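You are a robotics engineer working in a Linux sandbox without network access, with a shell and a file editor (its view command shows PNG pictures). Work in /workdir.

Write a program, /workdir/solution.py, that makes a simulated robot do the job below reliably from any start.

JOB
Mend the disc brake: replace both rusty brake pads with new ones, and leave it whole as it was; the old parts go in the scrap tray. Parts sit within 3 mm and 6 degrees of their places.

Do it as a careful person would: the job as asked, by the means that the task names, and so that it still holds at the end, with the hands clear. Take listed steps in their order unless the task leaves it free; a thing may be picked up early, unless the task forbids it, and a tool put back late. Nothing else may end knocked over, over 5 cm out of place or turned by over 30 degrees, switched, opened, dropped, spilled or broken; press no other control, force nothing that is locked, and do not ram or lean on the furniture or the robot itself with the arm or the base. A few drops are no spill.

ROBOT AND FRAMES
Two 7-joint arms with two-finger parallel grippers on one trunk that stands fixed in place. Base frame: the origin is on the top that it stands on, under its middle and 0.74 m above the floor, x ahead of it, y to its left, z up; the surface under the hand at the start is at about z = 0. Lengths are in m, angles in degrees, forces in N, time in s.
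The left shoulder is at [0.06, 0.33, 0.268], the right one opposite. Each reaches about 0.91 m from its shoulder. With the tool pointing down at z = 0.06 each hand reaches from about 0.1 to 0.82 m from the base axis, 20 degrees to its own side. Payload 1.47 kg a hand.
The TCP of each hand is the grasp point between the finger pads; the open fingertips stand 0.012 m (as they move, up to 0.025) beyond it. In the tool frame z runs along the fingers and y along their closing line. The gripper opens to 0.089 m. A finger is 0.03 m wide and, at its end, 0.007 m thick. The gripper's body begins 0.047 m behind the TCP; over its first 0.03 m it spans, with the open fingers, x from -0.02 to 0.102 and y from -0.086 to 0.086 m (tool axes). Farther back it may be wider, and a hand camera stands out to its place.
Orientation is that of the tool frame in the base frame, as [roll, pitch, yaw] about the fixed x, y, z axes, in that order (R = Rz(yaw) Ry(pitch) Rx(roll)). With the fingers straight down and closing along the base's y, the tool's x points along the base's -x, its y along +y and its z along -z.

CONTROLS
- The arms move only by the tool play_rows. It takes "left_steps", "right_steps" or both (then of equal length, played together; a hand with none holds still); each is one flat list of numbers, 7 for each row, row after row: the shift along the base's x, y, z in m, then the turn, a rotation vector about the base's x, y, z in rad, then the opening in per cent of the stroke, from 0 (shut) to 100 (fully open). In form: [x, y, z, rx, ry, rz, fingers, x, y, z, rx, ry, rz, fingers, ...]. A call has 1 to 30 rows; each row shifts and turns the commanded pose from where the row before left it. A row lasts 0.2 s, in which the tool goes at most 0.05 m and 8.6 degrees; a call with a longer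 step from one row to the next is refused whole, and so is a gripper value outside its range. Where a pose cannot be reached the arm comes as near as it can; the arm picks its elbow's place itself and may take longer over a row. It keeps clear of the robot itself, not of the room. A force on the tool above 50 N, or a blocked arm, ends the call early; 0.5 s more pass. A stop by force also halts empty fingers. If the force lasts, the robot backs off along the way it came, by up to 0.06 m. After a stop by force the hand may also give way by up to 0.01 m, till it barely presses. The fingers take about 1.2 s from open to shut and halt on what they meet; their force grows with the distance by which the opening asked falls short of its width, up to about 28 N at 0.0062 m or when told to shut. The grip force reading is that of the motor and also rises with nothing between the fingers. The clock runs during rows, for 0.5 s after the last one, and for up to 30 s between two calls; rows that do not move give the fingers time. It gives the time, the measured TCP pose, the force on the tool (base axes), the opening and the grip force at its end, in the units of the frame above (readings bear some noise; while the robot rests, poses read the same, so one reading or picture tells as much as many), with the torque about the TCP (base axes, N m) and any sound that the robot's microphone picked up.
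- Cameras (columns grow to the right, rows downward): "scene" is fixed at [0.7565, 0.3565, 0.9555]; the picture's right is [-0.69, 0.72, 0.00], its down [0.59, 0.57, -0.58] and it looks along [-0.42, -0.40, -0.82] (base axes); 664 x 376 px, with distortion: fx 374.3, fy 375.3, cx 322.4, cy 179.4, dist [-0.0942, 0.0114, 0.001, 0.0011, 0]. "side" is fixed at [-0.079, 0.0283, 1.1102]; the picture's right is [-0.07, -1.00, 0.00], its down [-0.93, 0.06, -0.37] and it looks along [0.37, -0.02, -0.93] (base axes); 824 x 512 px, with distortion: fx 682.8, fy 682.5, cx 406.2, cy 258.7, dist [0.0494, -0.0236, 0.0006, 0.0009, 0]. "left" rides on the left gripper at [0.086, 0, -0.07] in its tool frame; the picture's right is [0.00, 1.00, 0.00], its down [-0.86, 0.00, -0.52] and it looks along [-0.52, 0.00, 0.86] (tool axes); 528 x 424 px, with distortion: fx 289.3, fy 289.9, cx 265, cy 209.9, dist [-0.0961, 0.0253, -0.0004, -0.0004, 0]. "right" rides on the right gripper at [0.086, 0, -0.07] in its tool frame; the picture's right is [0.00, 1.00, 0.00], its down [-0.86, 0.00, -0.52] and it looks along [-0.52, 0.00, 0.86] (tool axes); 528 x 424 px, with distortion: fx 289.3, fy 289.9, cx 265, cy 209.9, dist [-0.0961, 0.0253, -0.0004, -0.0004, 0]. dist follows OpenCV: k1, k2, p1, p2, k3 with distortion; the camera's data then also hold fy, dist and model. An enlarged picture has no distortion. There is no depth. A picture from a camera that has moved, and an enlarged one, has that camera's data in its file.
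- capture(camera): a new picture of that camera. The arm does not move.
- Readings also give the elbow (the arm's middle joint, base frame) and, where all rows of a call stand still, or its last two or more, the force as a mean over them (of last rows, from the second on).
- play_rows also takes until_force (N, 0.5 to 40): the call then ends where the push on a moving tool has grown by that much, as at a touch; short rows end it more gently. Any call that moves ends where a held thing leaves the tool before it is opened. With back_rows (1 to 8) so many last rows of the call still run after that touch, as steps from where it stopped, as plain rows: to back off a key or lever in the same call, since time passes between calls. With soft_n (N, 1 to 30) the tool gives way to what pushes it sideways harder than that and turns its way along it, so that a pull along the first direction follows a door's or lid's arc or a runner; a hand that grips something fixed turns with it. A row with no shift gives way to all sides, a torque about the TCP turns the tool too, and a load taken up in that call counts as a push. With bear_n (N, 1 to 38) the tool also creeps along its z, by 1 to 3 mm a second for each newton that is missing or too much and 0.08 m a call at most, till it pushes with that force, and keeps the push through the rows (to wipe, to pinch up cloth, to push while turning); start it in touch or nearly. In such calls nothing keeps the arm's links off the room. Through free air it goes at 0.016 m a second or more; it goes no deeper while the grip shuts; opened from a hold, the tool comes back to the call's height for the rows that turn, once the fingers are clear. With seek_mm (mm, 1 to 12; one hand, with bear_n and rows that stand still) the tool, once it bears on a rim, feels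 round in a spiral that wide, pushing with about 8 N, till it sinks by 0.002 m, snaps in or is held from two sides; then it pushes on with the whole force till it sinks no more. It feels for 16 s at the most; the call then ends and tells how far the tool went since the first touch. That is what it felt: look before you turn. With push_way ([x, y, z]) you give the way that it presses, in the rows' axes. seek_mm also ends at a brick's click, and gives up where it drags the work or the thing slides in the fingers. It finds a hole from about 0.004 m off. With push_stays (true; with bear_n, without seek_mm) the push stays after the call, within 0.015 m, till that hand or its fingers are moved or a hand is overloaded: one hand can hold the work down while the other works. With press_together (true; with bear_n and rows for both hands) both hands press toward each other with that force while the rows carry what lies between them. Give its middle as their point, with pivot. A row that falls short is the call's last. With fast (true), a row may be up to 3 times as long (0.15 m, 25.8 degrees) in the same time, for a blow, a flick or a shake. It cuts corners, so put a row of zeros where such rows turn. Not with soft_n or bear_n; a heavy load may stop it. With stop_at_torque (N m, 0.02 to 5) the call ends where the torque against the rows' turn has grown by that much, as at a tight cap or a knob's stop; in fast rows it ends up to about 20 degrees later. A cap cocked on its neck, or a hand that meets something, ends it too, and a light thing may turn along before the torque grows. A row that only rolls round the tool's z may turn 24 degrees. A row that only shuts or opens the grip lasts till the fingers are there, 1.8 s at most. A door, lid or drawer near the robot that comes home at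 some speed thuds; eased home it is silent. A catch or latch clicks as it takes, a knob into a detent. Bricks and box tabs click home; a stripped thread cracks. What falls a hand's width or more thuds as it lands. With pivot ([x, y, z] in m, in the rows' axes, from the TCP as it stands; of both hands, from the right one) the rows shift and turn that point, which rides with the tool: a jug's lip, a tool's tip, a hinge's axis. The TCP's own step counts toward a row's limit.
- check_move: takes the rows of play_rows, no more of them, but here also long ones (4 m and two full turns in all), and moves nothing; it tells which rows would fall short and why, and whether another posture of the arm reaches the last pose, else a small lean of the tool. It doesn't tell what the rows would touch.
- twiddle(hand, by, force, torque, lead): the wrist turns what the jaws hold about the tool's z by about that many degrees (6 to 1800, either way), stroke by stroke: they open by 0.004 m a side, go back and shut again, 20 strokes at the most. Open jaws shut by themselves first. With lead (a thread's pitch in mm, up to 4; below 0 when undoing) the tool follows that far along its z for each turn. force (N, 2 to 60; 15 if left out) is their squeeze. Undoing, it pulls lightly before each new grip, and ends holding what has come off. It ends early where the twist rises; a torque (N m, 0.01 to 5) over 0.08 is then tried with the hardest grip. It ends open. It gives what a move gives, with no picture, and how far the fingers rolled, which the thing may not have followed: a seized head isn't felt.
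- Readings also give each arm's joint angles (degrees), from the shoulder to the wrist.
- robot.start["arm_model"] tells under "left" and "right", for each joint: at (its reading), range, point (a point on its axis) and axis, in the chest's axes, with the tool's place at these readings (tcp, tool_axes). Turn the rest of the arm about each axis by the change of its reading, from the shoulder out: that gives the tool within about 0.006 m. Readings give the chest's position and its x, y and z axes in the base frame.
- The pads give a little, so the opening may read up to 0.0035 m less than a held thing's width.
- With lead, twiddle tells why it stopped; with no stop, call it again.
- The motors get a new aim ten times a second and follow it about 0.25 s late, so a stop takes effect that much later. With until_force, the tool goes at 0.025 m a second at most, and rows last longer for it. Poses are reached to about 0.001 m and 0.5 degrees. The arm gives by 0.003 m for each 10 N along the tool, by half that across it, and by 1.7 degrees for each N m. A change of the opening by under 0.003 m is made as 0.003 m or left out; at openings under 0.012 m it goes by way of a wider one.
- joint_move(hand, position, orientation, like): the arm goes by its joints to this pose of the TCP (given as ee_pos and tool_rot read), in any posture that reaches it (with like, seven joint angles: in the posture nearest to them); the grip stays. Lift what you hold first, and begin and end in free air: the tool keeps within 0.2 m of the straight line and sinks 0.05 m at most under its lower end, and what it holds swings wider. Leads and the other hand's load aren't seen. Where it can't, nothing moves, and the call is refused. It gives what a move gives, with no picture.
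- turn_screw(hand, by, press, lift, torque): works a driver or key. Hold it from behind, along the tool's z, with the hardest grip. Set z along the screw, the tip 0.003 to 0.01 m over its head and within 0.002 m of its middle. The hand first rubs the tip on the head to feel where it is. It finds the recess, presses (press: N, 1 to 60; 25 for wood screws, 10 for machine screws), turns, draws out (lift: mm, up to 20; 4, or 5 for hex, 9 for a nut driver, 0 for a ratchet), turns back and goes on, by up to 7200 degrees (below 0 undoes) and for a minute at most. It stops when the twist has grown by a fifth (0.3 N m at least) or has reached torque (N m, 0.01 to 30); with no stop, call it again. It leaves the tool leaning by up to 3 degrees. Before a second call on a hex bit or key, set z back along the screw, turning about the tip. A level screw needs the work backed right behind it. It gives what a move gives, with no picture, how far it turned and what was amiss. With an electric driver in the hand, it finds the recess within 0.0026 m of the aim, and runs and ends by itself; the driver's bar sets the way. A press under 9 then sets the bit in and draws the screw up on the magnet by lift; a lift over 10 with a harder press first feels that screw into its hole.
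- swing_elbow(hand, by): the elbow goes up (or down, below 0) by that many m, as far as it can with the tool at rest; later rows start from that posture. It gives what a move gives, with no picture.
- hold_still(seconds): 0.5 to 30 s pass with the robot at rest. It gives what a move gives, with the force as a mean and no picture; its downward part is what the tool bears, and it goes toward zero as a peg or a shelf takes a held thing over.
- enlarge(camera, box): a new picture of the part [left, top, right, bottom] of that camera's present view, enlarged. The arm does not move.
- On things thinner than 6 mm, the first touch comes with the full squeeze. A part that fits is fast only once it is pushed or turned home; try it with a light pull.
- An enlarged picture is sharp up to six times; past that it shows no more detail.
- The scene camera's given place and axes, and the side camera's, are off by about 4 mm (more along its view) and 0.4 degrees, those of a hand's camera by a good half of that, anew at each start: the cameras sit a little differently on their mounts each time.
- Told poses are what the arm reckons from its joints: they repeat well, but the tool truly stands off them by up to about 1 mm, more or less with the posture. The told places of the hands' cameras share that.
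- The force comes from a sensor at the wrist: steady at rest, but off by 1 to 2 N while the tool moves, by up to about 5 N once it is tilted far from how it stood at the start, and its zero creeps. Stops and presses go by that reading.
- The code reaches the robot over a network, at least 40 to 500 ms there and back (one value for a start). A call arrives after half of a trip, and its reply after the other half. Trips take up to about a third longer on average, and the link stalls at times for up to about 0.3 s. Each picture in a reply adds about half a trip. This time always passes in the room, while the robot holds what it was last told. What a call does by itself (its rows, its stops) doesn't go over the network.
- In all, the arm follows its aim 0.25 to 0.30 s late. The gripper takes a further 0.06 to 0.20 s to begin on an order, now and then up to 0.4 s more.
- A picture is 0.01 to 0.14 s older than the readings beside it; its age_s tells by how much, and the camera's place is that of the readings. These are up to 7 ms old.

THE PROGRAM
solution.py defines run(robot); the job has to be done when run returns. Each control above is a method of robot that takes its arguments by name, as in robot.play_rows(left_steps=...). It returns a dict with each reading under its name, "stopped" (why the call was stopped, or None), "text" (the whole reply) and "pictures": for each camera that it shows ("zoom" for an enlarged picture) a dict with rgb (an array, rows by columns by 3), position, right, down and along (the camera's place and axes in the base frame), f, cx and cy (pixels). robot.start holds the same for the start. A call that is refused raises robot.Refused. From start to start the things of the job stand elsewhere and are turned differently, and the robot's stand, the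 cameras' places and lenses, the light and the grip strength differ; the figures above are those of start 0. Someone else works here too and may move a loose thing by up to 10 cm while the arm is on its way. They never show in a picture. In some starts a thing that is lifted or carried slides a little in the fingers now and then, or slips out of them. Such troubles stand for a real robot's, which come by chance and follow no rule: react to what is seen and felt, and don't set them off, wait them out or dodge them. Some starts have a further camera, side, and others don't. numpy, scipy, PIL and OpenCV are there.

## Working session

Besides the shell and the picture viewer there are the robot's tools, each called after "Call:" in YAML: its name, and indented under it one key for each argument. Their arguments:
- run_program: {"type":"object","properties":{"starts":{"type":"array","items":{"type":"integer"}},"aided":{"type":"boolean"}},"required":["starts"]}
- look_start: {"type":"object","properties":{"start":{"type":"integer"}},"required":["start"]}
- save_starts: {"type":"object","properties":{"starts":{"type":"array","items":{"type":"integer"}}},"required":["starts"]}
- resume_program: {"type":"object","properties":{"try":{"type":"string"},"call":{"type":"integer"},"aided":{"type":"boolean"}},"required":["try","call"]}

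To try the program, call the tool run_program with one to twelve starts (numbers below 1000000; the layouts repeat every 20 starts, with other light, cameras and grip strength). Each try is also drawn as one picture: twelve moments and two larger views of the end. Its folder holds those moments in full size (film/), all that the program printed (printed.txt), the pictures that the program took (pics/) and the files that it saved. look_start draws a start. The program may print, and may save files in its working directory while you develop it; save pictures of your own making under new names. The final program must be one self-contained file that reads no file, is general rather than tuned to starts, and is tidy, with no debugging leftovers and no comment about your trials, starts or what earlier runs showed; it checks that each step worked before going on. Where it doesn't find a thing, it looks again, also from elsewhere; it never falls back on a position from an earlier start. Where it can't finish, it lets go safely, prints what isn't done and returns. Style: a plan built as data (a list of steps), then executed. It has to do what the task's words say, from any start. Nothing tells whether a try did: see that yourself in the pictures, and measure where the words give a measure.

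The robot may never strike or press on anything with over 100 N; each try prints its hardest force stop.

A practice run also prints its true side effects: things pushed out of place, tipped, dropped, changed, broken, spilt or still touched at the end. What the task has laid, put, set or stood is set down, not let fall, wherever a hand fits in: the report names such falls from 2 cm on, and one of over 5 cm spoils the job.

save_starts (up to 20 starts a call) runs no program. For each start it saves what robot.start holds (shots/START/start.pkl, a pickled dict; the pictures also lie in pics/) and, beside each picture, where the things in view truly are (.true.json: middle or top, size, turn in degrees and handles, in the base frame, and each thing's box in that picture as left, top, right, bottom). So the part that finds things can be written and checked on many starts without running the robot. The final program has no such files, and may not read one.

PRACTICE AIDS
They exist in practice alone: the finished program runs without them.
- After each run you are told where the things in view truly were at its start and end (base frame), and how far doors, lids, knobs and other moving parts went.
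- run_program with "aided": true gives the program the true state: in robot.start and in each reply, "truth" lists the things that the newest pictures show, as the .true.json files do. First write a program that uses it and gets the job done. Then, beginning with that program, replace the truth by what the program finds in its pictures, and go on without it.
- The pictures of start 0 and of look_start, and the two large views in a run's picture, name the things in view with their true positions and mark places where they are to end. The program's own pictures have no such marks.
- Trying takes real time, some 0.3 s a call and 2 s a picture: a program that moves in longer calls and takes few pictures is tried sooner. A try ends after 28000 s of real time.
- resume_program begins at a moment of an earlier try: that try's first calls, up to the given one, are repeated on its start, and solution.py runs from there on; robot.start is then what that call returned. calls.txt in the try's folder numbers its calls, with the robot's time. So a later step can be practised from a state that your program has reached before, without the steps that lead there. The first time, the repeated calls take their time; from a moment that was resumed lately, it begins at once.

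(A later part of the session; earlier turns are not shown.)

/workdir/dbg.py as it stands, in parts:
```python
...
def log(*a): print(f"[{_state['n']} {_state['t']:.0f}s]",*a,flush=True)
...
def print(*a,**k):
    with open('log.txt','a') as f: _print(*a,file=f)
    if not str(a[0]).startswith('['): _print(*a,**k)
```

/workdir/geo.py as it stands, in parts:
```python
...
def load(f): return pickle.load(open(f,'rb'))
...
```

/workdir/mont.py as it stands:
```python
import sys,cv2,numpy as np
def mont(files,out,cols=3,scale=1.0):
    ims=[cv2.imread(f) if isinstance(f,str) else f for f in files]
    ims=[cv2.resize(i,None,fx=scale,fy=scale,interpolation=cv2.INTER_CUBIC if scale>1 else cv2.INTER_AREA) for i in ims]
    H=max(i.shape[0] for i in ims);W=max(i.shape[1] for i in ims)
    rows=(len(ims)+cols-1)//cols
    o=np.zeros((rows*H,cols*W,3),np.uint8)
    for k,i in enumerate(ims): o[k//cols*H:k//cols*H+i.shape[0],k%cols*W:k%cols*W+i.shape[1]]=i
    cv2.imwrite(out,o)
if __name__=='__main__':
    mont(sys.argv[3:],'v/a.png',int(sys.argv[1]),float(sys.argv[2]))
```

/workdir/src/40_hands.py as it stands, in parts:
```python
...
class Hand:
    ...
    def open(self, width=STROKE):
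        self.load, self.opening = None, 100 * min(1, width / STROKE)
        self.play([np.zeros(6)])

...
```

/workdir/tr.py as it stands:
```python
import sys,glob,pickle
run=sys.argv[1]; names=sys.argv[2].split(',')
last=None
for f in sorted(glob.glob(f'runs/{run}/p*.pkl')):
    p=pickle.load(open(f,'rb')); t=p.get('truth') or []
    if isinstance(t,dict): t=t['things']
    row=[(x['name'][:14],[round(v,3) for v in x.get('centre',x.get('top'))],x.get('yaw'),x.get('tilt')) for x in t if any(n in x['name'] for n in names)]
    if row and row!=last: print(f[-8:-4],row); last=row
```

Call:
run_program:
  starts: [0,3,5,8,9,12]
  aided: true

```text
start 0: the program ran to its end; ended at 361 s after 245 calls; force stops 0; side effects: none; picture: runs/026_start0/film.png
truly, at the start (base frame, m): new brake pad middle [0.278, 0.202, 0.067], turned -108.0 degrees; new brake pad middle [0.341, 0.181, 0.067], turned 72.0 degrees; retaining pin middle [0.378, -0.047, 0.15], turned -90.0 degrees; retaining pin middle [0.378, -0.103, 0.15], turned -90.0 degrees; rusty brake pad middle [0.372, -0.075, 0.153], turned -90.0 degrees; rusty brake pad middle [0.408, -0.075, 0.153], turned 90.0 degrees; scrap tray inside top [0.436, -0.372, 0.004], turned -95.0 degrees; pin dish middle [0.27, -0.34, 0.006], turned -90.0 degrees; scrap tray middle [0.436, -0.372, 0.023], turned -95.0 degrees; leaflet middle [0.61, 0.217, 0.133], turned -74.0 degrees
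truly, at the end (base frame, m): new brake pad middle [0.198, 0.003, 0.008], turned 81.0 degrees; new brake pad middle [0.34, 0.181, 0.067], turned 71.0 degrees; retaining pin middle [0.378, -0.047, 0.15], turned -90.0 degrees; retaining pin middle [0.378, -0.103, 0.15], turned -90.0 degrees; rusty brake pad middle [0.372, -0.075, 0.153], turned -90.0 degrees; rusty brake pad middle [0.408, -0.075, 0.153], turned 90.0 degrees; scrap tray inside top [0.436, -0.372, 0.004], turned -95.0 degrees; pin dish middle [0.27, -0.34, 0.006], turned -90.0 degrees; scrap tray middle [0.436, -0.372, 0.023], turned -95.0 degrees

start 3: the program ran to its end; ended at 268 s after 192 calls; force stops 0; side effects: none; picture: runs/026_start3/film.png
truly, at the start (base frame, m): new brake pad middle [0.239, 0.283, 0.067], turned -97.0 degrees; new brake pad middle [0.305, 0.275, 0.067], turned 83.0 degrees; retaining pin middle [0.328, 0.053, 0.15], turned -90.0 degrees; retaining pin middle [0.328, -0.003, 0.15], turned -90.0 degrees; rusty brake pad middle [0.322, 0.025, 0.153], turned -90.0 degrees; rusty brake pad middle [0.358, 0.025, 0.153], turned 90.0 degrees; scrap tray inside top [0.418, -0.277, 0.004], turned -104.0 degrees; scrap tray middle [0.418, -0.277, 0.023], turned -104.0 degrees; pad holder middle [0.265, 0.28, 0.014], turned -97.0 degrees; pin dish middle [0.22, -0.24, 0.006], turned -90.0 degrees; leaflet middle [0.532, 0.385, 0.133], turned -69.0 degrees; brake fluid bottle middle [0.66, -0.295, 0.109], turned -98.0 degrees
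truly, at the end (base frame, m): new brake pad middle [0.113, -0.043, 0.008], turned 121.0 degrees; new brake pad middle [0.305, 0.275, 0.067], turned 83.0 degrees; retaining pin middle [0.328, 0.053, 0.15], turned -90.0 degrees; retaining pin middle [0.328, -0.003, 0.15], turned -90.0 degrees; rusty brake pad middle [0.322, 0.025, 0.153], turned -90.0 degrees; rusty brake pad middle [0.358, 0.025, 0.153], turned 90.0 degrees; scrap tray inside top [0.418, -0.277, 0.004], turned -104.0 degrees; leaflet middle [0.532, 0.385, 0.133], turned -69.0 degrees; pad holder middle [0.265, 0.28, 0.014], turned -97.0 degrees

start 5: the program ran to its end; ended at 357 s after 222 calls; force stops 0; side effects: none; picture: runs/026_start5/film.png
truly, at the start (base frame, m): new brake pad middle [0.201, 0.245, 0.067], turned -80.0 degrees; new brake pad middle [0.266, 0.256, 0.067], turned 100.0 degrees; retaining pin middle [0.378, 0.053, 0.15], turned -90.0 degrees; retaining pin middle [0.378, -0.003, 0.15], turned -90.0 degrees; rusty brake pad middle [0.372, 0.025, 0.153], turned -90.0 degrees; rusty brake pad middle [0.408, 0.025, 0.153], turned 90.0 degrees; scrap tray inside top [0.495, -0.268, 0.004], turned -51.0 degrees; pad holder middle [0.226, 0.249, 0.014], turned -80.0 degrees
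truly, at the end (base frame, m): new brake pad middle [0.163, 0.005, 0.008], turned -127.0 degrees; new brake pad middle [0.265, 0.26, 0.067], turned 102.0 degrees; retaining pin middle [0.378, 0.053, 0.15], turned -90.0 degrees; retaining pin middle [0.378, -0.003, 0.15], turned -90.0 degrees; rusty brake pad middle [0.372, 0.025, 0.153], turned -90.0 degrees; rusty brake pad middle [0.408, 0.025, 0.153], turned 90.0 degrees; scrap tray inside top [0.495, -0.268, 0.004], turned -51.0 degrees; leaflet middle [0.552, 0.365, 0.133], turned -79.0 degrees

start 8: the program ran to its end; ended at 435 s after 255 calls; force stops 0; side effects: none; picture: runs/026_start8/film.png
truly, at the start (base frame, m): new brake pad middle [0.222, 0.266, 0.067], turned -113.0 degrees; new brake pad middle [0.283, 0.24, 0.067], turned 67.0 degrees; retaining pin middle [0.378, 0.053, 0.15], turned -90.0 degrees; retaining pin middle [0.378, -0.003, 0.15], turned -90.0 degrees; rusty brake pad middle [0.372, 0.025, 0.153], turned -90.0 degrees; rusty brake pad middle [0.408, 0.025, 0.153], turned 90.0 degrees; scrap tray inside top [0.421, -0.313, 0.004], turned -83.0 degrees; leaflet middle [0.615, 0.347, 0.133], turned -92.0 degrees; pad holder middle [0.246, 0.255, 0.014], turned -113.0 degrees
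truly, at the end (base frame, m): new brake pad middle [0.154, 0.002, 0.008], turned 91.0 degrees; new brake pad middle [0.284, 0.243, 0.067], turned 68.0 degrees; retaining pin middle [0.378, 0.053, 0.15], turned -90.0 degrees; retaining pin middle [0.378, -0.003, 0.15], turned -90.0 degrees; rusty brake pad middle [0.372, 0.025, 0.153], turned -90.0 degrees; rusty brake pad middle [0.408, 0.025, 0.153], turned 90.0 degrees; scrap tray inside top [0.421, -0.313, 0.004], turned -83.0 degrees

start 9: the program ran to its end; ended at 299 s after 157 calls; force stops 0; side effects: none; picture: runs/026_start9/film.png
truly, at the start (base frame, m): new brake pad middle [0.291, 0.283, 0.067], turned -115.0 degrees; new brake pad middle [0.351, 0.255, 0.067], turned 65.0 degrees; retaining pin middle [0.328, 0.003, 0.15], turned -90.0 degrees; retaining pin middle [0.328, -0.053, 0.15], turned -90.0 degrees; rusty brake pad middle [0.322, -0.025, 0.153], turned -90.0 degrees; rusty brake pad middle [0.358, -0.025, 0.153], turned 90.0 degrees; scrap tray inside top [0.435, -0.313, 0.004], turned -61.0 degrees; pad holder middle [0.315, 0.272, 0.014], turned -115.0 degrees; leaflet middle [0.567, 0.335, 0.133], turned -90.0 degrees; scrap tray middle [0.435, -0.313, 0.023], turned -61.0 degrees
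truly, at the end (base frame, m): new brake pad middle [0.189, 0.058, 0.008], turned 152.0 degrees; new brake pad middle [0.351, 0.255, 0.067], turned 65.0 degrees; retaining pin middle [0.328, 0.003, 0.15], turned -90.0 degrees; retaining pin middle [0.328, -0.053, 0.15], turned -90.0 degrees; rusty brake pad middle [0.322, -0.025, 0.153], turned -90.0 degrees; rusty brake pad middle [0.358, -0.025, 0.153], turned 90.0 degrees; scrap tray inside top [0.435, -0.313, 0.004], turned -61.0 degrees

start 12: the program ran to its end; ended at 328 s after 216 calls; force stops 0; side effects: bp pad0 on the floor; picture: runs/026_start12/film.png
truly, at the start (base frame, m): new brake pad middle [0.205, 0.109, 0.067], turned -67.0 degrees; new brake pad middle [0.266, 0.134, 0.067], turned 113.0 degrees; retaining pin middle [0.378, -0.047, 0.15], turned -90.0 degrees; retaining pin middle [0.378, -0.103, 0.15], turned -90.0 degrees; rusty brake pad middle [0.372, -0.075, 0.153], turned -90.0 degrees; rusty brake pad middle [0.408, -0.075, 0.153], turned 90.0 degrees; scrap tray inside top [0.538, -0.332, 0.004], turned -99.0 degrees; leaflet middle [0.631, 0.219, 0.133], turned -99.0 degrees; pad holder middle [0.229, 0.119, 0.014], turned -67.0 degrees; pin dish middle [0.27, -0.34, 0.006], turned -90.0 degrees
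truly, at the end (base frame, m): new brake pad middle [0.3, 1.0, -0.732], turned -41.0 degrees; new brake pad middle [0.307, -0.006, 0.017], turned -6.0 degrees; retaining pin middle [0.378, -0.047, 0.15], turned -90.0 degrees; retaining pin middle [0.378, -0.103, 0.15], turned -90.0 degrees; rusty brake pad middle [0.372, -0.075, 0.153], turned -90.0 degrees; rusty brake pad middle [0.408, -0.075, 0.153], turned 90.0 degrees; scrap tray inside top [0.538, -0.332, 0.004], turned -99.0 degrees; pin dish middle [0.27, -0.34, 0.006], turned -90.0 degrees
```

```bash
cd /workdir && cat > l2.py <<'E'
import sys,re,pickle,os
# log with truth of the nearest moved part after each spot
run=sys.argv[1]; start=sys.argv[2]; name=sys.argv[3] if len(sys.argv)>3 else 'new brake'
on=False; shown=0
for l in open(f'runs/{run}/log.txt'):
    on=on or start in l
    if not on or '   find' in l or 'brake right' in l or 'brake left' in l or 'pad seated' in l: continue
    l=re.sub(r'stopped in row (\d+) \(\w+ hand\): ',r'r\1 ',l.rstrip()); l=re.sub(r'the force on the tool changed by as much as was asked.*\[\(\[','touch [([',l)
    l=re.sub(r'(\.\d{3})\d+',r'\1',l); l=re.sub(r' +',' ',l)
    if 'fallen' in l:
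        shown+=1
        if shown>1: continue
    else: shown=0
    m=re.match(r'\[(\d+) ',l)
    if m and ' spot ' in l:
        f=f'runs/{run}/p{int(m[1]):03d}.pkl'
        if os.path.exists(f):
            t=pickle.load(open(f,'rb')).get('truth') or []; t=t['things'] if isinstance(t,dict) else t
            l+=' T '+str([(x['centre'],x['yaw'],x['tilt']) for x in t if name in x['name'] and x['tilt']>3])
    print(l[:190])
E
for s in 0 3 5; do echo "#### $s"; python3 l2.py 026_start$s DROPPED; done
```

```text
#### 0
[30 43s] DROPPED a new pad [296.7 138.1 189.2 -0.2 -17.3 -90.9]
[46 61s] spot [0.194 0.086 0.02 ] 3 T [([0.191, 0.081, 0.008], 112.0, 90)]
[46 61s] fallen a new pad [ 137.6 60.9 3.4 177.8 89.6 -160.1] 1.0 0.85
[47 61s] grip 36 0.028 False [ 225.7 96.7 26. 180. -0.4 -157.9] 0.006
[55 81s] STOP r15 touch [([0.226, 0.097, 0.023], [-0.1, 0.4, 1.0], 0.044)]
[55 81s] touched [-0.7 0.1 2.2 -0.2 -0. -0.1]
[64 100s] pad in hand [ 9.2 0.2 -11.7 -0. -2.6 -179.9] [216.5 93.7 202.3 0.2 -2.7 22.3] tool [ 14.9 0.2 126.2 -180. -2.6 179.9] 0.406
[70 110s] TROUBLE a new pad does not sit well in the fingers
[83 119s] spot [0.139 0.013 0.02 ] 3 T [([0.137, 0.016, 0.008], 72.0, 90)]
[83 119s] fallen a new pad [ 82.3 34.4 2.5 -100.5 89.6 -118.4] 1.0 0.85
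[84 119s] grip 36 0.028 False [ 172.7 5.3 25.7 -179.6 -0.1 162.1] 0.006
[90 135s] STOP r12 touch [([0.172, 0.004, 0.038], [0.0, -0.4, 0.5], 0.043)]
[90 135s] touched [ -0.2 -0.7 -12.9 0.1 -0.2 -0.1]
[91 136s] TROUBLE the fingers met something on their way to a new pad
[104 147s] spot [0.387 0.216 0.02 ] 3 T [([0.227, -0.026, 0.008], 74.0, 90)]
[104 147s] fallen a new pad [343.3 179.6 9.3 0.3 -0.2 161.3] 0.84 0.62
[113 157s] spot [ 0.227 -0.025 0.02 ] 3 T [([0.227, -0.026, 0.008], 74.0, 90)]
[113 157s] fallen a new pad [171.4 -9.5 2.5 5.3 89.9 -10.7] 1.0 0.85
[114 157s] grip 70 0.079 True [200.2 -17.8 17. 180. 0.1 164. ] 0.004
[129 189s] STOP r12 touch [([0.159, 0.058, 0.016], [-0.1, 0.0, -2.7], 0.08)]
[145 203s] spot [0.187 0.049 0.02 ] 3 T [([0.186, 0.051, 0.008], 74.0, 90)]
[145 203s] fallen a new pad [ 130.8 68.1 2.5 -161.4 89.8 -177.4] 1.0 0.85
[146 203s] grip 36 0.028 False [ 222.2 41.9 25.5 -179.9 -0.1 164. ] 0.005
[152 220s] STOP r15 touch [([0.222, 0.041, 0.024], [-0.2, -0.1, 0.8], 0.043)]
[152 220s] touched [-0.1 0. 1.5 0.1 -0.1 0.1]
[161 236s] pad in hand [ 8. -1.1 -0.7 -0.2 2.1 179.9] [214.5 44.1 84.8 -0.4 2.1 -16.2] tool [ 3.7 -1.4 115.9 179.8 2.1 -179.9] 0.386
[168 247s] TROUBLE a new pad does not sit well in the fingers
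[181 256s] spot [0.133 0.005 0.02 ] 3 T [([0.13, 0.007, 0.008], 74.0, 90)]
[181 256s] fallen a new pad [ 75.1 24.1 3.4 -104.6 89.3 -121. ] 1.0 0.85
[182 256s] grip 36 0.028 False [ 166.4 -2.6 26.4 -179.3 -0.2 163.6] 0.006
[190 274s] STOP r15 touch [([0.165, -0.002, 0.024], [0.2, 0.4, 0.9], 0.043)]
[190 274s] touched [ 0.8 0.3 2.3 0. 0. -0.1]
[199 290s] pad in hand [-48. -1.2 -14.8 -0.1 16.7 -0.2] [214. -14.8 70.2 -0.3 16.7 163.2] tool [ 8.6 1.3 138.1 -180. -16.7 0.2] 0.865
[204 297s] STOP r13 touch [([0.166, 0.007, 0.133], [0.1, 0.5, -2.2], 0.027)]
[207 301s] TROUBLE a new pad does not sit well in the fingers
[219 310s] spot [ 0.164 -0.007 0.02 ] 3 T [([0.144, 0.013, 0.008], 74.0, 90)]
[219 310s] fallen a new pad [197.9 -1.1 13.2 115.9 89.5 -79.7] 1.0 0.87
[220 310s] grip 41 0.028 False [ 106.4 24.7 36.2 -179.6 0.2 164.4] 0.016
[236 346s] pad in hand [-51.7 -1.2 17.5 0.1 23.9 0. ] [155.9 11.5 102.9 0.1 24.1 164.3] tool [ 7.7 1.4 110. 179.8 -23.9 0.1] 0.350
[243 356s] TROUBLE a new pad does not sit well in the fingers
#### 3
[34 48s] DROPPED a new pad [308.4 153.9 239.4 -0. -2.7 -47. ]
[52 69s] spot [0.496 0.549 0.02 ] 3 T []
[61 81s] spot [0.306 0.163 0.02 ] 3 T []
[61 81s] fallen a new pad [ 257.6 126.3 97.4 -118. 13.5 -55.4] 0.41 0.54
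[73 95s] spot [0.314 0.28 0.02 ] 3 T []
[73 95s] fallen a new pad [307.6 164.6 12.6 0.1 -0.1 -42.9] 0.9 0.74
[74 95s] grip 6 0.028 False [307.5 164.6 113.6 179.9 0.1 137.1] 0.010
[90 132s] pad in hand [-0. 0.3 -0.3 -0.2 0. 0.2] [307.5 165.3 227.6 -0.2 -0.5 -42.6] tool [ 0.8 -0.6 102. -179.9 -0.2 179.7] 0.903
[90 132s] RETRIEVED
[91 139s] DROPPED a new pad [275.7 200. 241.1 0.2 -13.5 130.3]
[107 160s] spot [0.134 0.182 0.02 ] 3 T [([0.117, 0.179, 0.008], 113.0, 90)]
[107 160s] fallen a new pad [170.5 201.7 13.2 111.1 88.3 -45.8] 1.0 0.88
[110 160s] grip 40 0.028 False [ 77.1 162.6 34.5 -178.3 15.6 -156.5] 0.012
[124 200s] pad in hand [-53.2 0. 15.2 -0.7 39.8 -1.1] [ 114.7 181.8 100.2 -1. 39.9 -158.5] tool [ -23. -0.4 110.7 -180. -39.8 0.8] 0.097
[127 205s] STOP r7 the held thing left the tool; the commanded pose is now the measured one [([0.132, -0.070, 0.244], [-0.1, 0.6, -0.8], 0.0)]
[128 206s] LOST a new pad [ 182.1 -49.3 144.6 -1.2 40.1 -158.6] r7 the held thing left the tool; the commanded pose is now the measured one
[128 206s] TROUBLE a new pad slipped out of the fingers
[142 220s] spot [ 0.121 -0.039 0.02 ] 3 T [([0.113, -0.043, 0.008], 121.0, 90)]
[142 220s] fallen a new pad [ 162.4 -14.3 11.9 -136.4 89.9 74.6] 1.0 0.86
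[150 220s] TROUBLE a new pad lies where the fingers cannot get at it
[163 237s] spot [ 0.127 -0.036 0.02 ] 3 T [([0.113, -0.043, 0.008], 121.0, 90)]
[163 237s] fallen a new pad [ 162.7 -14.3 12.8 -178.7 89.6 32.2] 1.0 0.86
[171 237s] TROUBLE a new pad lies where the fingers cannot get at it
[183 256s] spot [ 0.136 -0.044 0.02 ] 3 T [([0.113, -0.043, 0.008], 121.0, 90)]
[183 256s] fallen a new pad [162.6 -14. 12.4 -95.3 89.7 115.6] 1.0 0.86
[191 256s] TROUBLE a new pad lies where the fingers cannot get at it
#### 5
[28 43s] DROPPED a new pad [343.5 123.1 239.8 -0.1 -6.1 -53.9]
[44 60s] spot [0.290 0.164 0.02 ] 3 T [([0.291, 0.159, 0.027], -161.0, 79)]
[44 60s] fallen a new pad [311.9 108.6 11. -49.6 71.9 60.8] 0.99 0.84
[45 60s] grip 23 0.028 False [271.8 194.4 52.7 166.3 2.9 108.2] 0.002
[62 106s] pad in hand [ 54.5 0.3 19.5 -0.2 28. -179.9] [279.1 143.9 235. -0.3 27.9 108.7] tool [ 3.2 -0.2 109.9 -179.7 -28. -0.2] 0.395
[69 125s] TROUBLE a new pad does not sit well in the fingers
[82 137s] spot [0.285 0.316 0.02 ] 3 T [([0.153, 0.002, 0.008], -120.0, 90)]
[82 137s] fallen a new pad [269.9 260.1 9.2 -0.4 -0.2 11.9] 0.91 0.58
[91 148s] spot [0.149 0.005 0.02 ] 3 T [([0.153, 0.002, 0.008], -120.0, 90)]
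[91 148s] fallen a new pad [ 201.4 -26. 2.8 101.3 89.1 -108.6] 1.0 0.86
[92 148s] grip 24 0.028 False [ 119.1 21.7 25.7 -179.1 0.2 150.1] 0.005
[100 168s] STOP r15 touch [([0.118, 0.020, 0.024], [-0.2, 0.6, 1.1], 0.043)]
[100 168s] touched [ 0.3 -1. 1.4 -0. -0.1 0.1]
[104 174s] STOP r6 the held thing left the tool; the commanded pose is now the measured one [([0.119, 0.022, 0.094], [0.1, 0.1, -0.4], 0.0)]
[105 176s] LOST a new pad [202.5 -25.4 69.8 -77.3 -88.6 47.3] r6 the held thing left the tool; the commanded pose is now the measured one
[105 176s] TROUBLE a new pad slipped out of the fingers
[119 188s] spot [0.148 0.006 0.02 ] 3 T [([0.151, 0.002, 0.008], -121.0, 90)]
[119 188s] fallen a new pad [ 199. -26.6 2.7 92.1 89.2 -118.9] 1.0 0.86
[120 188s] grip 24 0.028 False [ 117.7 22.6 25.9 -179.2 0. 149. ] 0.006
[128 209s] STOP r15 touch [([0.118, 0.023, 0.024], [0.5, 0.5, 0.8], 0.043)]
[128 209s] touched [-0.2 0.7 1.5 0.1 0. 0. ]
[137 225s] pad in hand [ 45. -1. 16.8 -0.2 20.7 179.8] [156. -1.1 102.8 -0.2 20.6 148.6] tool [ 7.4 -1.3 107.8 -179.8 -20.7 0.2] 0.216
[144 236s] TROUBLE a new pad does not sit well in the fingers
[157 248s] spot [0.155 0.004 0.02 ] 3 T [([0.158, 0.002, 0.008], -121.0, 90)]
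[157 248s] fallen a new pad [ 206.1 -27.7 2.9 97.3 88.8 -114.2] 1.0 0.86
[158 248s] grip 24 0.028 False [ 125.2 22.3 25.9 -178.8 0.1 148.5] 0.005
[166 268s] STOP r15 touch [([0.126, 0.021, 0.024], [-0.1, 0.1, 0.0], 0.043)]
[166 268s] touched [-1.3 0.2 1.4 0.1 0.1 -0.4]
[175 284s] pad in hand [ 53.4 0.5 19. -0.2 24.9 -180. ] [170.1 -5. 104.4 -0.1 24.9 148.4] tool [ 8.1 0.1 109.5 -179.7 -24.9 -0.1] 0.261
[182 296s] TROUBLE a new pad does not sit well in the fingers
[195 305s] spot [0.156 0.006 0.02 ] 3 T [([0.161, 0.005, 0.008], -125.0, 90)]
[195 305s] fallen a new pad [207.3 -27.3 3.2 137.7 89.4 -77. ] 1.0 0.86
[196 305s] grip 24 0.028 False [ 129.1 26.9 25.7 -179.6 0.4 145.4] 0.005
[204 325s] STOP r15 touch [([0.129, 0.027, 0.024], [-0.2, 0.3, 0.5], 0.043)]
[204 325s] touched [ 0.2 0.3 1.5 -0.2 -0.3 -0.2]
[213 341s] pad in hand [ 53.8 0.8 16.3 -1.1 23.3 -179.3] [173.2 -3.8 102.8 -0.8 23.7 145.8] tool [ 10.3 -2. 111.9 -178.5 -23.3 -1.2] 0.358
[220 352s] TROUBLE a new pad does not sit well in the fingers
```

```bash
cd /workdir && cat > pm.py <<'E'
import sys,pickle,cv2,numpy as np
from mont import mont
ims=[]
for a in sys.argv[3:]:
    r,n=a.split(':'); p=pickle.load(open(f'runs/{r}/p{int(n):03d}.pkl','rb'))
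    im=np.ascontiguousarray((255*(p['rgb'][:,:,::-1]/255)**0.8).astype(np.uint8)); cv2.putText(im,a,(5,20),0,0.6,(255,0,255),2); ims.append(im)
    t=p.get('truth') or []; t=t['things'] if isinstance(t,dict) else t
    h=p['cam']; print(a,p['state'][h+'_ee_pos'],p['state'][h+'_tool_rot'],p['state'][h+'_ft_torque'],[(x['name'][:3],x['centre'],x['yaw'],x['tilt']) for x in t if ('new br' in x['name'] or 'pin'==x['name'][-3:] and x['centre'][2]<0.12 or 'rusty' in x['name']) and x['tilt']>0])
mont(ims,'v/a.png',int(sys.argv[1]),float(sys.argv[2]))
E
python3 pm.py 4 0.6 026_start0:64 026_start0:161 026_start0:199 026_start0:236 026_start3:124 026_start5:62 026_start5:137 026_start5:175
```

```text
026_start0:64 [0.2249, 0.0968, 0.329] [179.8, 0.1, -157.8] [0.08, -0.13, 0.0] [('new', [0.19, 0.083, 0.309], 112.0, 88)]
026_start0:161 [0.222, 0.0412, 0.2005] [-179.8, 0.0, 163.9] [-0.11, -0.1, 0.01] [('new', [0.187, 0.052, 0.182], 74.0, 90)]
026_start0:199 [0.1675, -0.0028, 0.2] [179.8, 0.0, 163.5] [-0.05, 0.14, 0.01] [('new', [0.193, -0.01, 0.123], 74.0, 17)]
026_start0:236 [0.1055, 0.0245, 0.2002] [-180.0, 0.2, 164.3] [0.04, 0.18, 0.0] [('new', [0.144, 0.014, 0.176], 74.0, 90)]
026_start3:124 [0.0656, 0.1609, 0.1999] [179.8, 0.1, -157.3] [-0.05, 0.15, 0.01] [('new', [0.097, 0.175, 0.166], 112.0, 74)]
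026_start5:62 [0.2613, 0.1952, 0.3306] [179.9, -0.1, 108.7] [0.14, 0.08, 0.0] [('new', [0.274, 0.159, 0.306], -162.0, 75)]
026_start5:137 [0.1182, 0.023, 0.2011] [-180.0, -0.1, 148.8] [0.04, 0.15, 0.0] [('new', [0.152, 0.003, 0.181], -121.0, 90)]
026_start5:175 [0.1245, 0.0228, 0.2004] [-179.9, 0.0, 148.3] [0.06, 0.12, 0.0] [('new', [0.157, 0.003, 0.181], -122.0, 90)]
```

View /workdir/v/a.png

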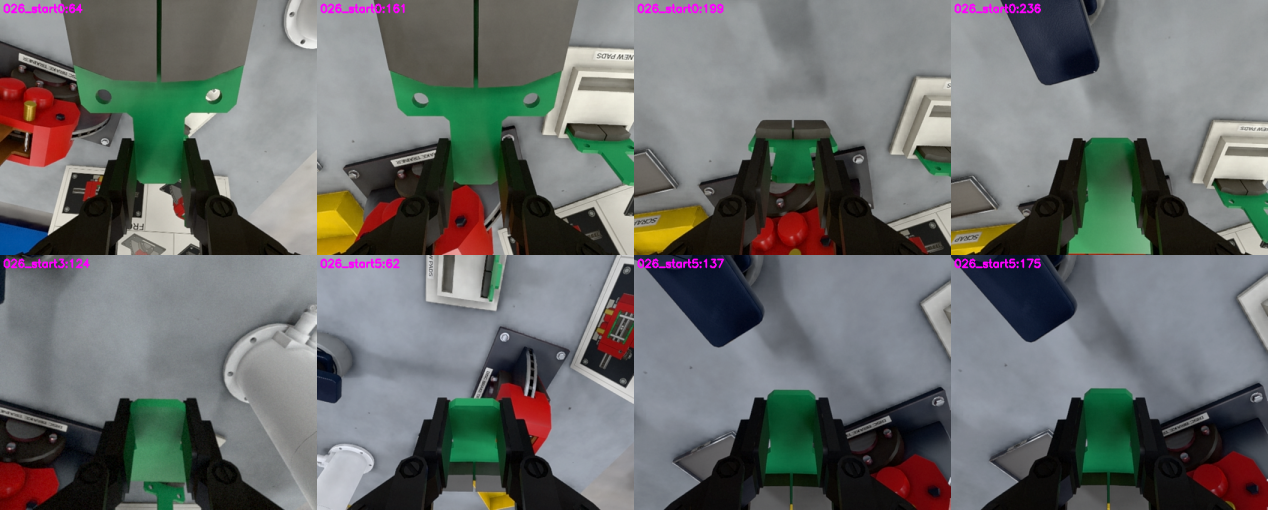

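```bash
cd /workdir && for s in 8 9 12; do echo "#### $s"; python3 l2.py 026_start$s DROPPED | grep -v "touch\|does not sit"; done
```

```text
#### 8
[27 42s] DROPPED a new pad [ 256.3 197.9 215.5 0.6 -15.7 -127.7]
[43 59s] spot [0.211 0.030 0.02 ] 3 T [([0.231, 0.019, 0.008], -145.0, 90)]
[43 59s] fallen a new pad [ 197. 64.9 13.2 -109.4 89.3 -163.8] 1.0 0.85
[44 59s] grip 52 0.079 True [ 212.4 43.6 27.1 -179.4 14.8 125.8] 0.008
[77 113s] spot [ 0.161 -0.011 0.02 ] 3 T [([0.182, 0.016, 0.008], -55.0, 90)]
[77 113s] fallen a new pad [ 134.5 -17.8 13.2 -156.4 90. -120.8] 1.0 0.86
[78 113s] grip 18 0.028 False [ 206.8 34. 35.6 -180. 15. -144.4] 0.012
[95 158s] pad in hand [ 46.7 3.5 9.8 -4.5 -27.4 4.9] [233.6 58.1 224.4 -4.4 -27.1 40.6] tool [ 6.7 -8.5 114.6 177.5 -27.6 176.8] 0.220
[115 182s] spot [ 0.090 -0.091 0.02 ] 3 T [([0.111, -0.073, 0.008], -61.0, 90)]
[115 182s] fallen a new pad [ 60.3 -100.8 14.4 -169.1 88.9 -140.1] 0.94 0.86
[116 182s] grip 19 0.028 False [ 143.7 -54.4 35.9 -179.8 -1.1 -151. ] 0.016
[132 221s] pad in hand [-83.7 -0.4 63.8 1.5 56.2 2. ] [ 70.5 -94.8 148.7 0.9 56.4 30.4] tool [ 3.9 0. 98. 179.7 56.3 178.7] 0.320
[154 252s] spot [ 0.202 -0.139 0.02 ] 3 T [([0.181, -0.116, 0.007], 75.0, 93)]
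[154 252s] fallen a new pad [ 234.8 -130.3 15.3 167.7 87.2 -26.6] 1.0 0.85
[155 252s] grip 41 0.028 False [ 141.8 -106.5 34.1 -179.4 2.7 165.8] 0.013
[171 290s] pad in hand [ -45.3 -0. 11.2 -0.1 -25. -179.9] [ 184.4 -118.3 96.1 -0.4 -25.2 -14.1] tool [ 2.8 -0. 113.2 180. -25. 179.9] 0.137
[191 312s] spot [ 0.177 -0.012 0.02 ] 3 T [([0.151, 0.002, 0.008], 88.0, 90)]
[191 312s] fallen a new pad [207.2 -0.8 13.1 83. 89.2 -98.5] 1.0 0.87
[193 312s] grip 19 0.028 False [112.3 2.1 36.5 179.2 0.1 -1.5] 0.016
[209 354s] pad in hand [-87.8 -0.8 66.7 0.9 59.4 2. ] [201.1 1.6 152.2 0.4 59.4 179.8] tool [ 3.2 -0.6 100.2 178.5 59.4 177.7] 0.288
[229 381s] spot [ 0.152 -0.073 0.02 ] 3 T [([0.146, -0.046, 0.008], 43.0, 90)]
[229 381s] fallen a new pad [ 183.9 -87.7 12.9 87.4 88.7 -139.3] 1.0 0.87
[230 381s] grip 41 0.028 False [ 119.2 -18.2 36.3 -178.7 -0.1 133.2] 0.016
[246 418s] pad in hand [-51.7 -0.2 22.6 -0.5 21.7 -0.3] [154. -56.2 108.3 -0.5 21.7 132.6] tool [ 13.9 -0.5 104.9 -179.6 -21.7 0.1] 0.343
#### 9
[28 43s] DROPPED a new pad [320.9 174.5 163.6 -0.1 -14.9 -55.7]
[44 62s] spot [0.192 0.073 0.02 ] 3 T [([0.189, 0.058, 0.008], 152.0, 90)]
[44 62s] fallen a new pad [215.2 108.9 12.9 151.6 89.3 33.2] 1.0 0.86
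[45 62s] grip 0 0.028 False [168.9 23.3 21.1 179.5 -45.6 62. ] 3.631e-05
[54 93s] TROUBLE the fingers met something on their way to a new pad
[68 112s] spot [0.191 0.072 0.02 ] 3 T [([0.189, 0.058, 0.008], 152.0, 90)]
[68 112s] fallen a new pad [ 215.3 109. 14. -165.9 89. 75.8] 1.0 0.86
[69 112s] grip 0 0.028 False [ 169.1 23.3 21.6 -179.7 -46. 61.4] 0.000
[80 144s] TROUBLE the fingers met something on their way to a new pad
[94 164s] spot [0.199 0.072 0.02 ] 3 T [([0.189, 0.058, 0.008], 152.0, 90)]
[94 164s] fallen a new pad [215.4 108.9 13.4 160.8 89. 42.4] 1.0 0.86
[95 164s] grip 0 0.028 False [169. 23.3 21. 179.6 -45.9 61.9] 6.448e-05
[104 193s] TROUBLE the fingers met something on their way to a new pad
[118 211s] spot [0.191 0.072 0.02 ] 3 T [([0.189, 0.058, 0.008], 152.0, 90)]
[118 211s] fallen a new pad [215.1 109. 13.2 174.3 89.3 56. ] 1.0 0.86
[119 211s] grip 0 0.028 False [169. 23.3 21.3 179.9 -45.7 61.7] 0.000
[130 243s] TROUBLE the fingers met something on their way to a new pad
[144 261s] spot [0.191 0.072 0.02 ] 3 T [([0.189, 0.058, 0.008], 152.0, 90)]
[144 261s] fallen a new pad [215.5 109. 13.9 166.1 88.9 47.7] 1.0 0.86
[145 261s] grip 0 0.028 False [169.2 23.3 21.4 179.6 -46. 61.9] 0.000
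[155 291s] TROUBLE the fingers met something on their way to a new pad
#### 12
[26 50s] DROPPED a new pad [ 356.9 -5.5 240.6 0.4 -10. -135.4]
[43 67s] spot [0.673 0.348 0.02 ] 1
[55 81s] spot [0.268 0.096 0.02 ] 3 T [([0.3, 1.0, -0.732], -41.0, 90)]
[55 81s] fallen a new pad [ 268.9 136.5 9.1 -0.2 -0.5 -157.3] 0.87 0.68
[64 94s] spot [0.3 0.577 0.02 ] 3 T [([0.3, 1.0, -0.732], -41.0, 90)]
[81 112s] spot [0.772 0.23 0.02 ] 0
[86 112s] spot [0.823 0.135 0.02 ] 0
[99 129s] spot [0.27 0.188 0.02 ] 3 T [([0.3, 1.0, -0.732], -41.0, 90)]
[99 129s] fallen a new pad [269.1 137.1 9.8 0.2 0.3 22.6] 0.92 0.56
[100 129s] grip 18 0.028 False [295. 132.7 68.4 -99.4 -35.6 132.8] 0.004
[110 154s] TROUBLE the fingers met something on their way to a new pad
[123 168s] spot [0.260 0.122 0.02 ] 3 T [([0.3, 1.0, -0.732], -41.0, 90), ([0.256, 0.129, 0.067], 113.0, 11)]
[123 168s] fallen a new pad [ 269.4 135.6 11.8 -0.1 10.5 -157.2] 0.81 0.56
[124 168s] grip 9 0.028 False [ 255.6 129.6 111.3 179.9 -4.5 -157.2] 0.062
[141 199s] pad in hand [-0.7 -0.7 0.4 -0.1 0.2 0.1] [ 280.6 139.2 232.4 0.2 14.7 -157.6] tool [ -2.5 0.8 100.3 179.8 -14.9 0. ] 0.835
[141 199s] RETRIEVED
[142 202s] DROPPED a new pad [ 297.2 86.8 217.2 0.7 23.6 -155.9]
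[158 222s] spot [ 0.307 -0.013 0.02 ] 3 T [([0.3, 1.0, -0.732], -41.0, 90), ([0.307, -0.006, 0.017], -6.0, 91)]
[158 222s] fallen a new pad [312.6 50.6 14.5 97.3 75.6 1.4] 0.97 0.85
[159 222s] grip 60 0.079 True [ 307.2 27.9 25.9 -163.9 -27.2 -103.6] -0.002
[168 246s] TROUBLE the fingers met something on their way to a new pad
[181 260s] spot [ 0.307 -0.014 0.02 ] 3 T [([0.3, 1.0, -0.732], -41.0, 90), ([0.307, -0.006, 0.017], -6.0, 91)]
[181 260s] fallen a new pad [312.5 50.5 15.6 98.2 74.3 2.3] 0.96 0.85
[182 260s] grip 60 0.079 True [ 306.8 27.7 26.8 -162.6 -26.6 -104.2] -0.001
[191 284s] TROUBLE the fingers met something on their way to a new pad
[204 298s] spot [ 0.309 -0.011 0.02 ] 3 T [([0.3, 1.0, -0.732], -41.0, 90), ([0.307, -0.006, 0.017], -6.0, 91)]
[204 298s] fallen a new pad [312.2 50.4 14.4 97.2 74.5 1.4] 0.96 0.85
[205 298s] grip 60 0.079 True [ 306.7 27.7 25.8 -162.7 -26.9 -104.1] -0.001
[214 323s] TROUBLE the fingers met something on their way to a new pad
```

```bash
cd /workdir && ls runs/026_start12/film; sed -n 20,34p runs/026_start12/calls.txt | cut -c1-200; python3 tr.py 026_start12 "new brake" | head -5;  python3 pm.py 3 0.8 026_start12:33 026_start12:158 026_start9:44 2>&1 | tail -3; ls runs/026_start12/p0*
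```

```text
00_0s.png
01_26s.png
02_49s.png
03_68s.png
04_88s.png
05_108s.png
06_134s.png
07_160s.png
08_188s.png
09_222s.png
10_284s.png
11_328s.png
20 36.5 s play_rows
21 37.6 s play_rows
22 38.9 s play_rows
23 40.6 s play_rows
24 42.9 s play_rows
25 44.4 s play_rows
26 49.5 s play_rows
27 50.9 s play_rows
28 52.4 s play_rows
29 54.0 s play_rows
30 54.3 s check_move
31 57.5 s play_rows
32 59.8 s play_rows
33 60.2 s capture
34 60.6 s check_move
p003 [('new brake pad', [0.205, 0.109, 0.067], -67.0, 0), ('new brake pad', [0.266, 0.134, 0.067], 113.0, 0)]
p033 [('new brake pad', [0.3, 1.0, -0.732], -41.0, 90), ('new brake pad', [0.266, 0.134, 0.067], 113.0, 0)]
p114 [('new brake pad', [0.3, 1.0, -0.732], -41.0, 90), ('new brake pad', [0.256, 0.129, 0.067], 113.0, 11)]
p141 [('new brake pad', [0.3, 1.0, -0.732], -41.0, 90), ('new brake pad', [0.263, 0.131, 0.286], 112.0, 15)]
p149 [('new brake pad', [0.3, 1.0, -0.732], -41.0, 90), ('new brake pad', [0.307, -0.006, 0.017], -6.0, 91)]
026_start12:33 [0.4061, -0.0123, 0.3095] [-179.9, -21.7, 171.5] [-0.01, 0.06, 0.01] [('new', [0.3, 1.0, -0.732], -41.0, 90)]
026_start12:158 [0.4173, 0.0938, 0.3093] [180.0, -22.3, 166.1] [-0.07, 0.14, 0.05] [('new', [0.3, 1.0, -0.732], -41.0, 90), ('new', [0.307, -0.006, 0.017], -6.0, 91)]
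026_start9:44 [0.3174, 0.1628, 0.3095] [180.0, -22.2, 157.6] [-0.1, 0.1, 0.03] [('new', [0.189, 0.058, 0.008], 152.0, 90)]
runs/026_start12/p003.pkl
runs/026_start12/p004.pkl
runs/026_start12/p008.pkl
runs/026_start12/p009.pkl
runs/026_start12/p012.pkl
runs/026_start12/p014.pkl
runs/026_start12/p033.pkl
runs/026_start12/p036.pkl
runs/026_start12/p040.pkl
runs/026_start12/p046.pkl
runs/026_start12/p049.pkl
runs/026_start12/p052.pkl
runs/026_start12/p055.pkl
runs/026_start12/p058.pkl
runs/026_start12/p061.pkl
runs/026_start12/p064.pkl
runs/026_start12/p067.pkl
runs/026_start12/p070.pkl
runs/026_start12/p073.pkl
runs/026_start12/p076.pkl
runs/026_start12/p090.pkl
runs/026_start12/p093.pkl
runs/026_start12/p096.pkl
runs/026_start12/p099.pkl
```

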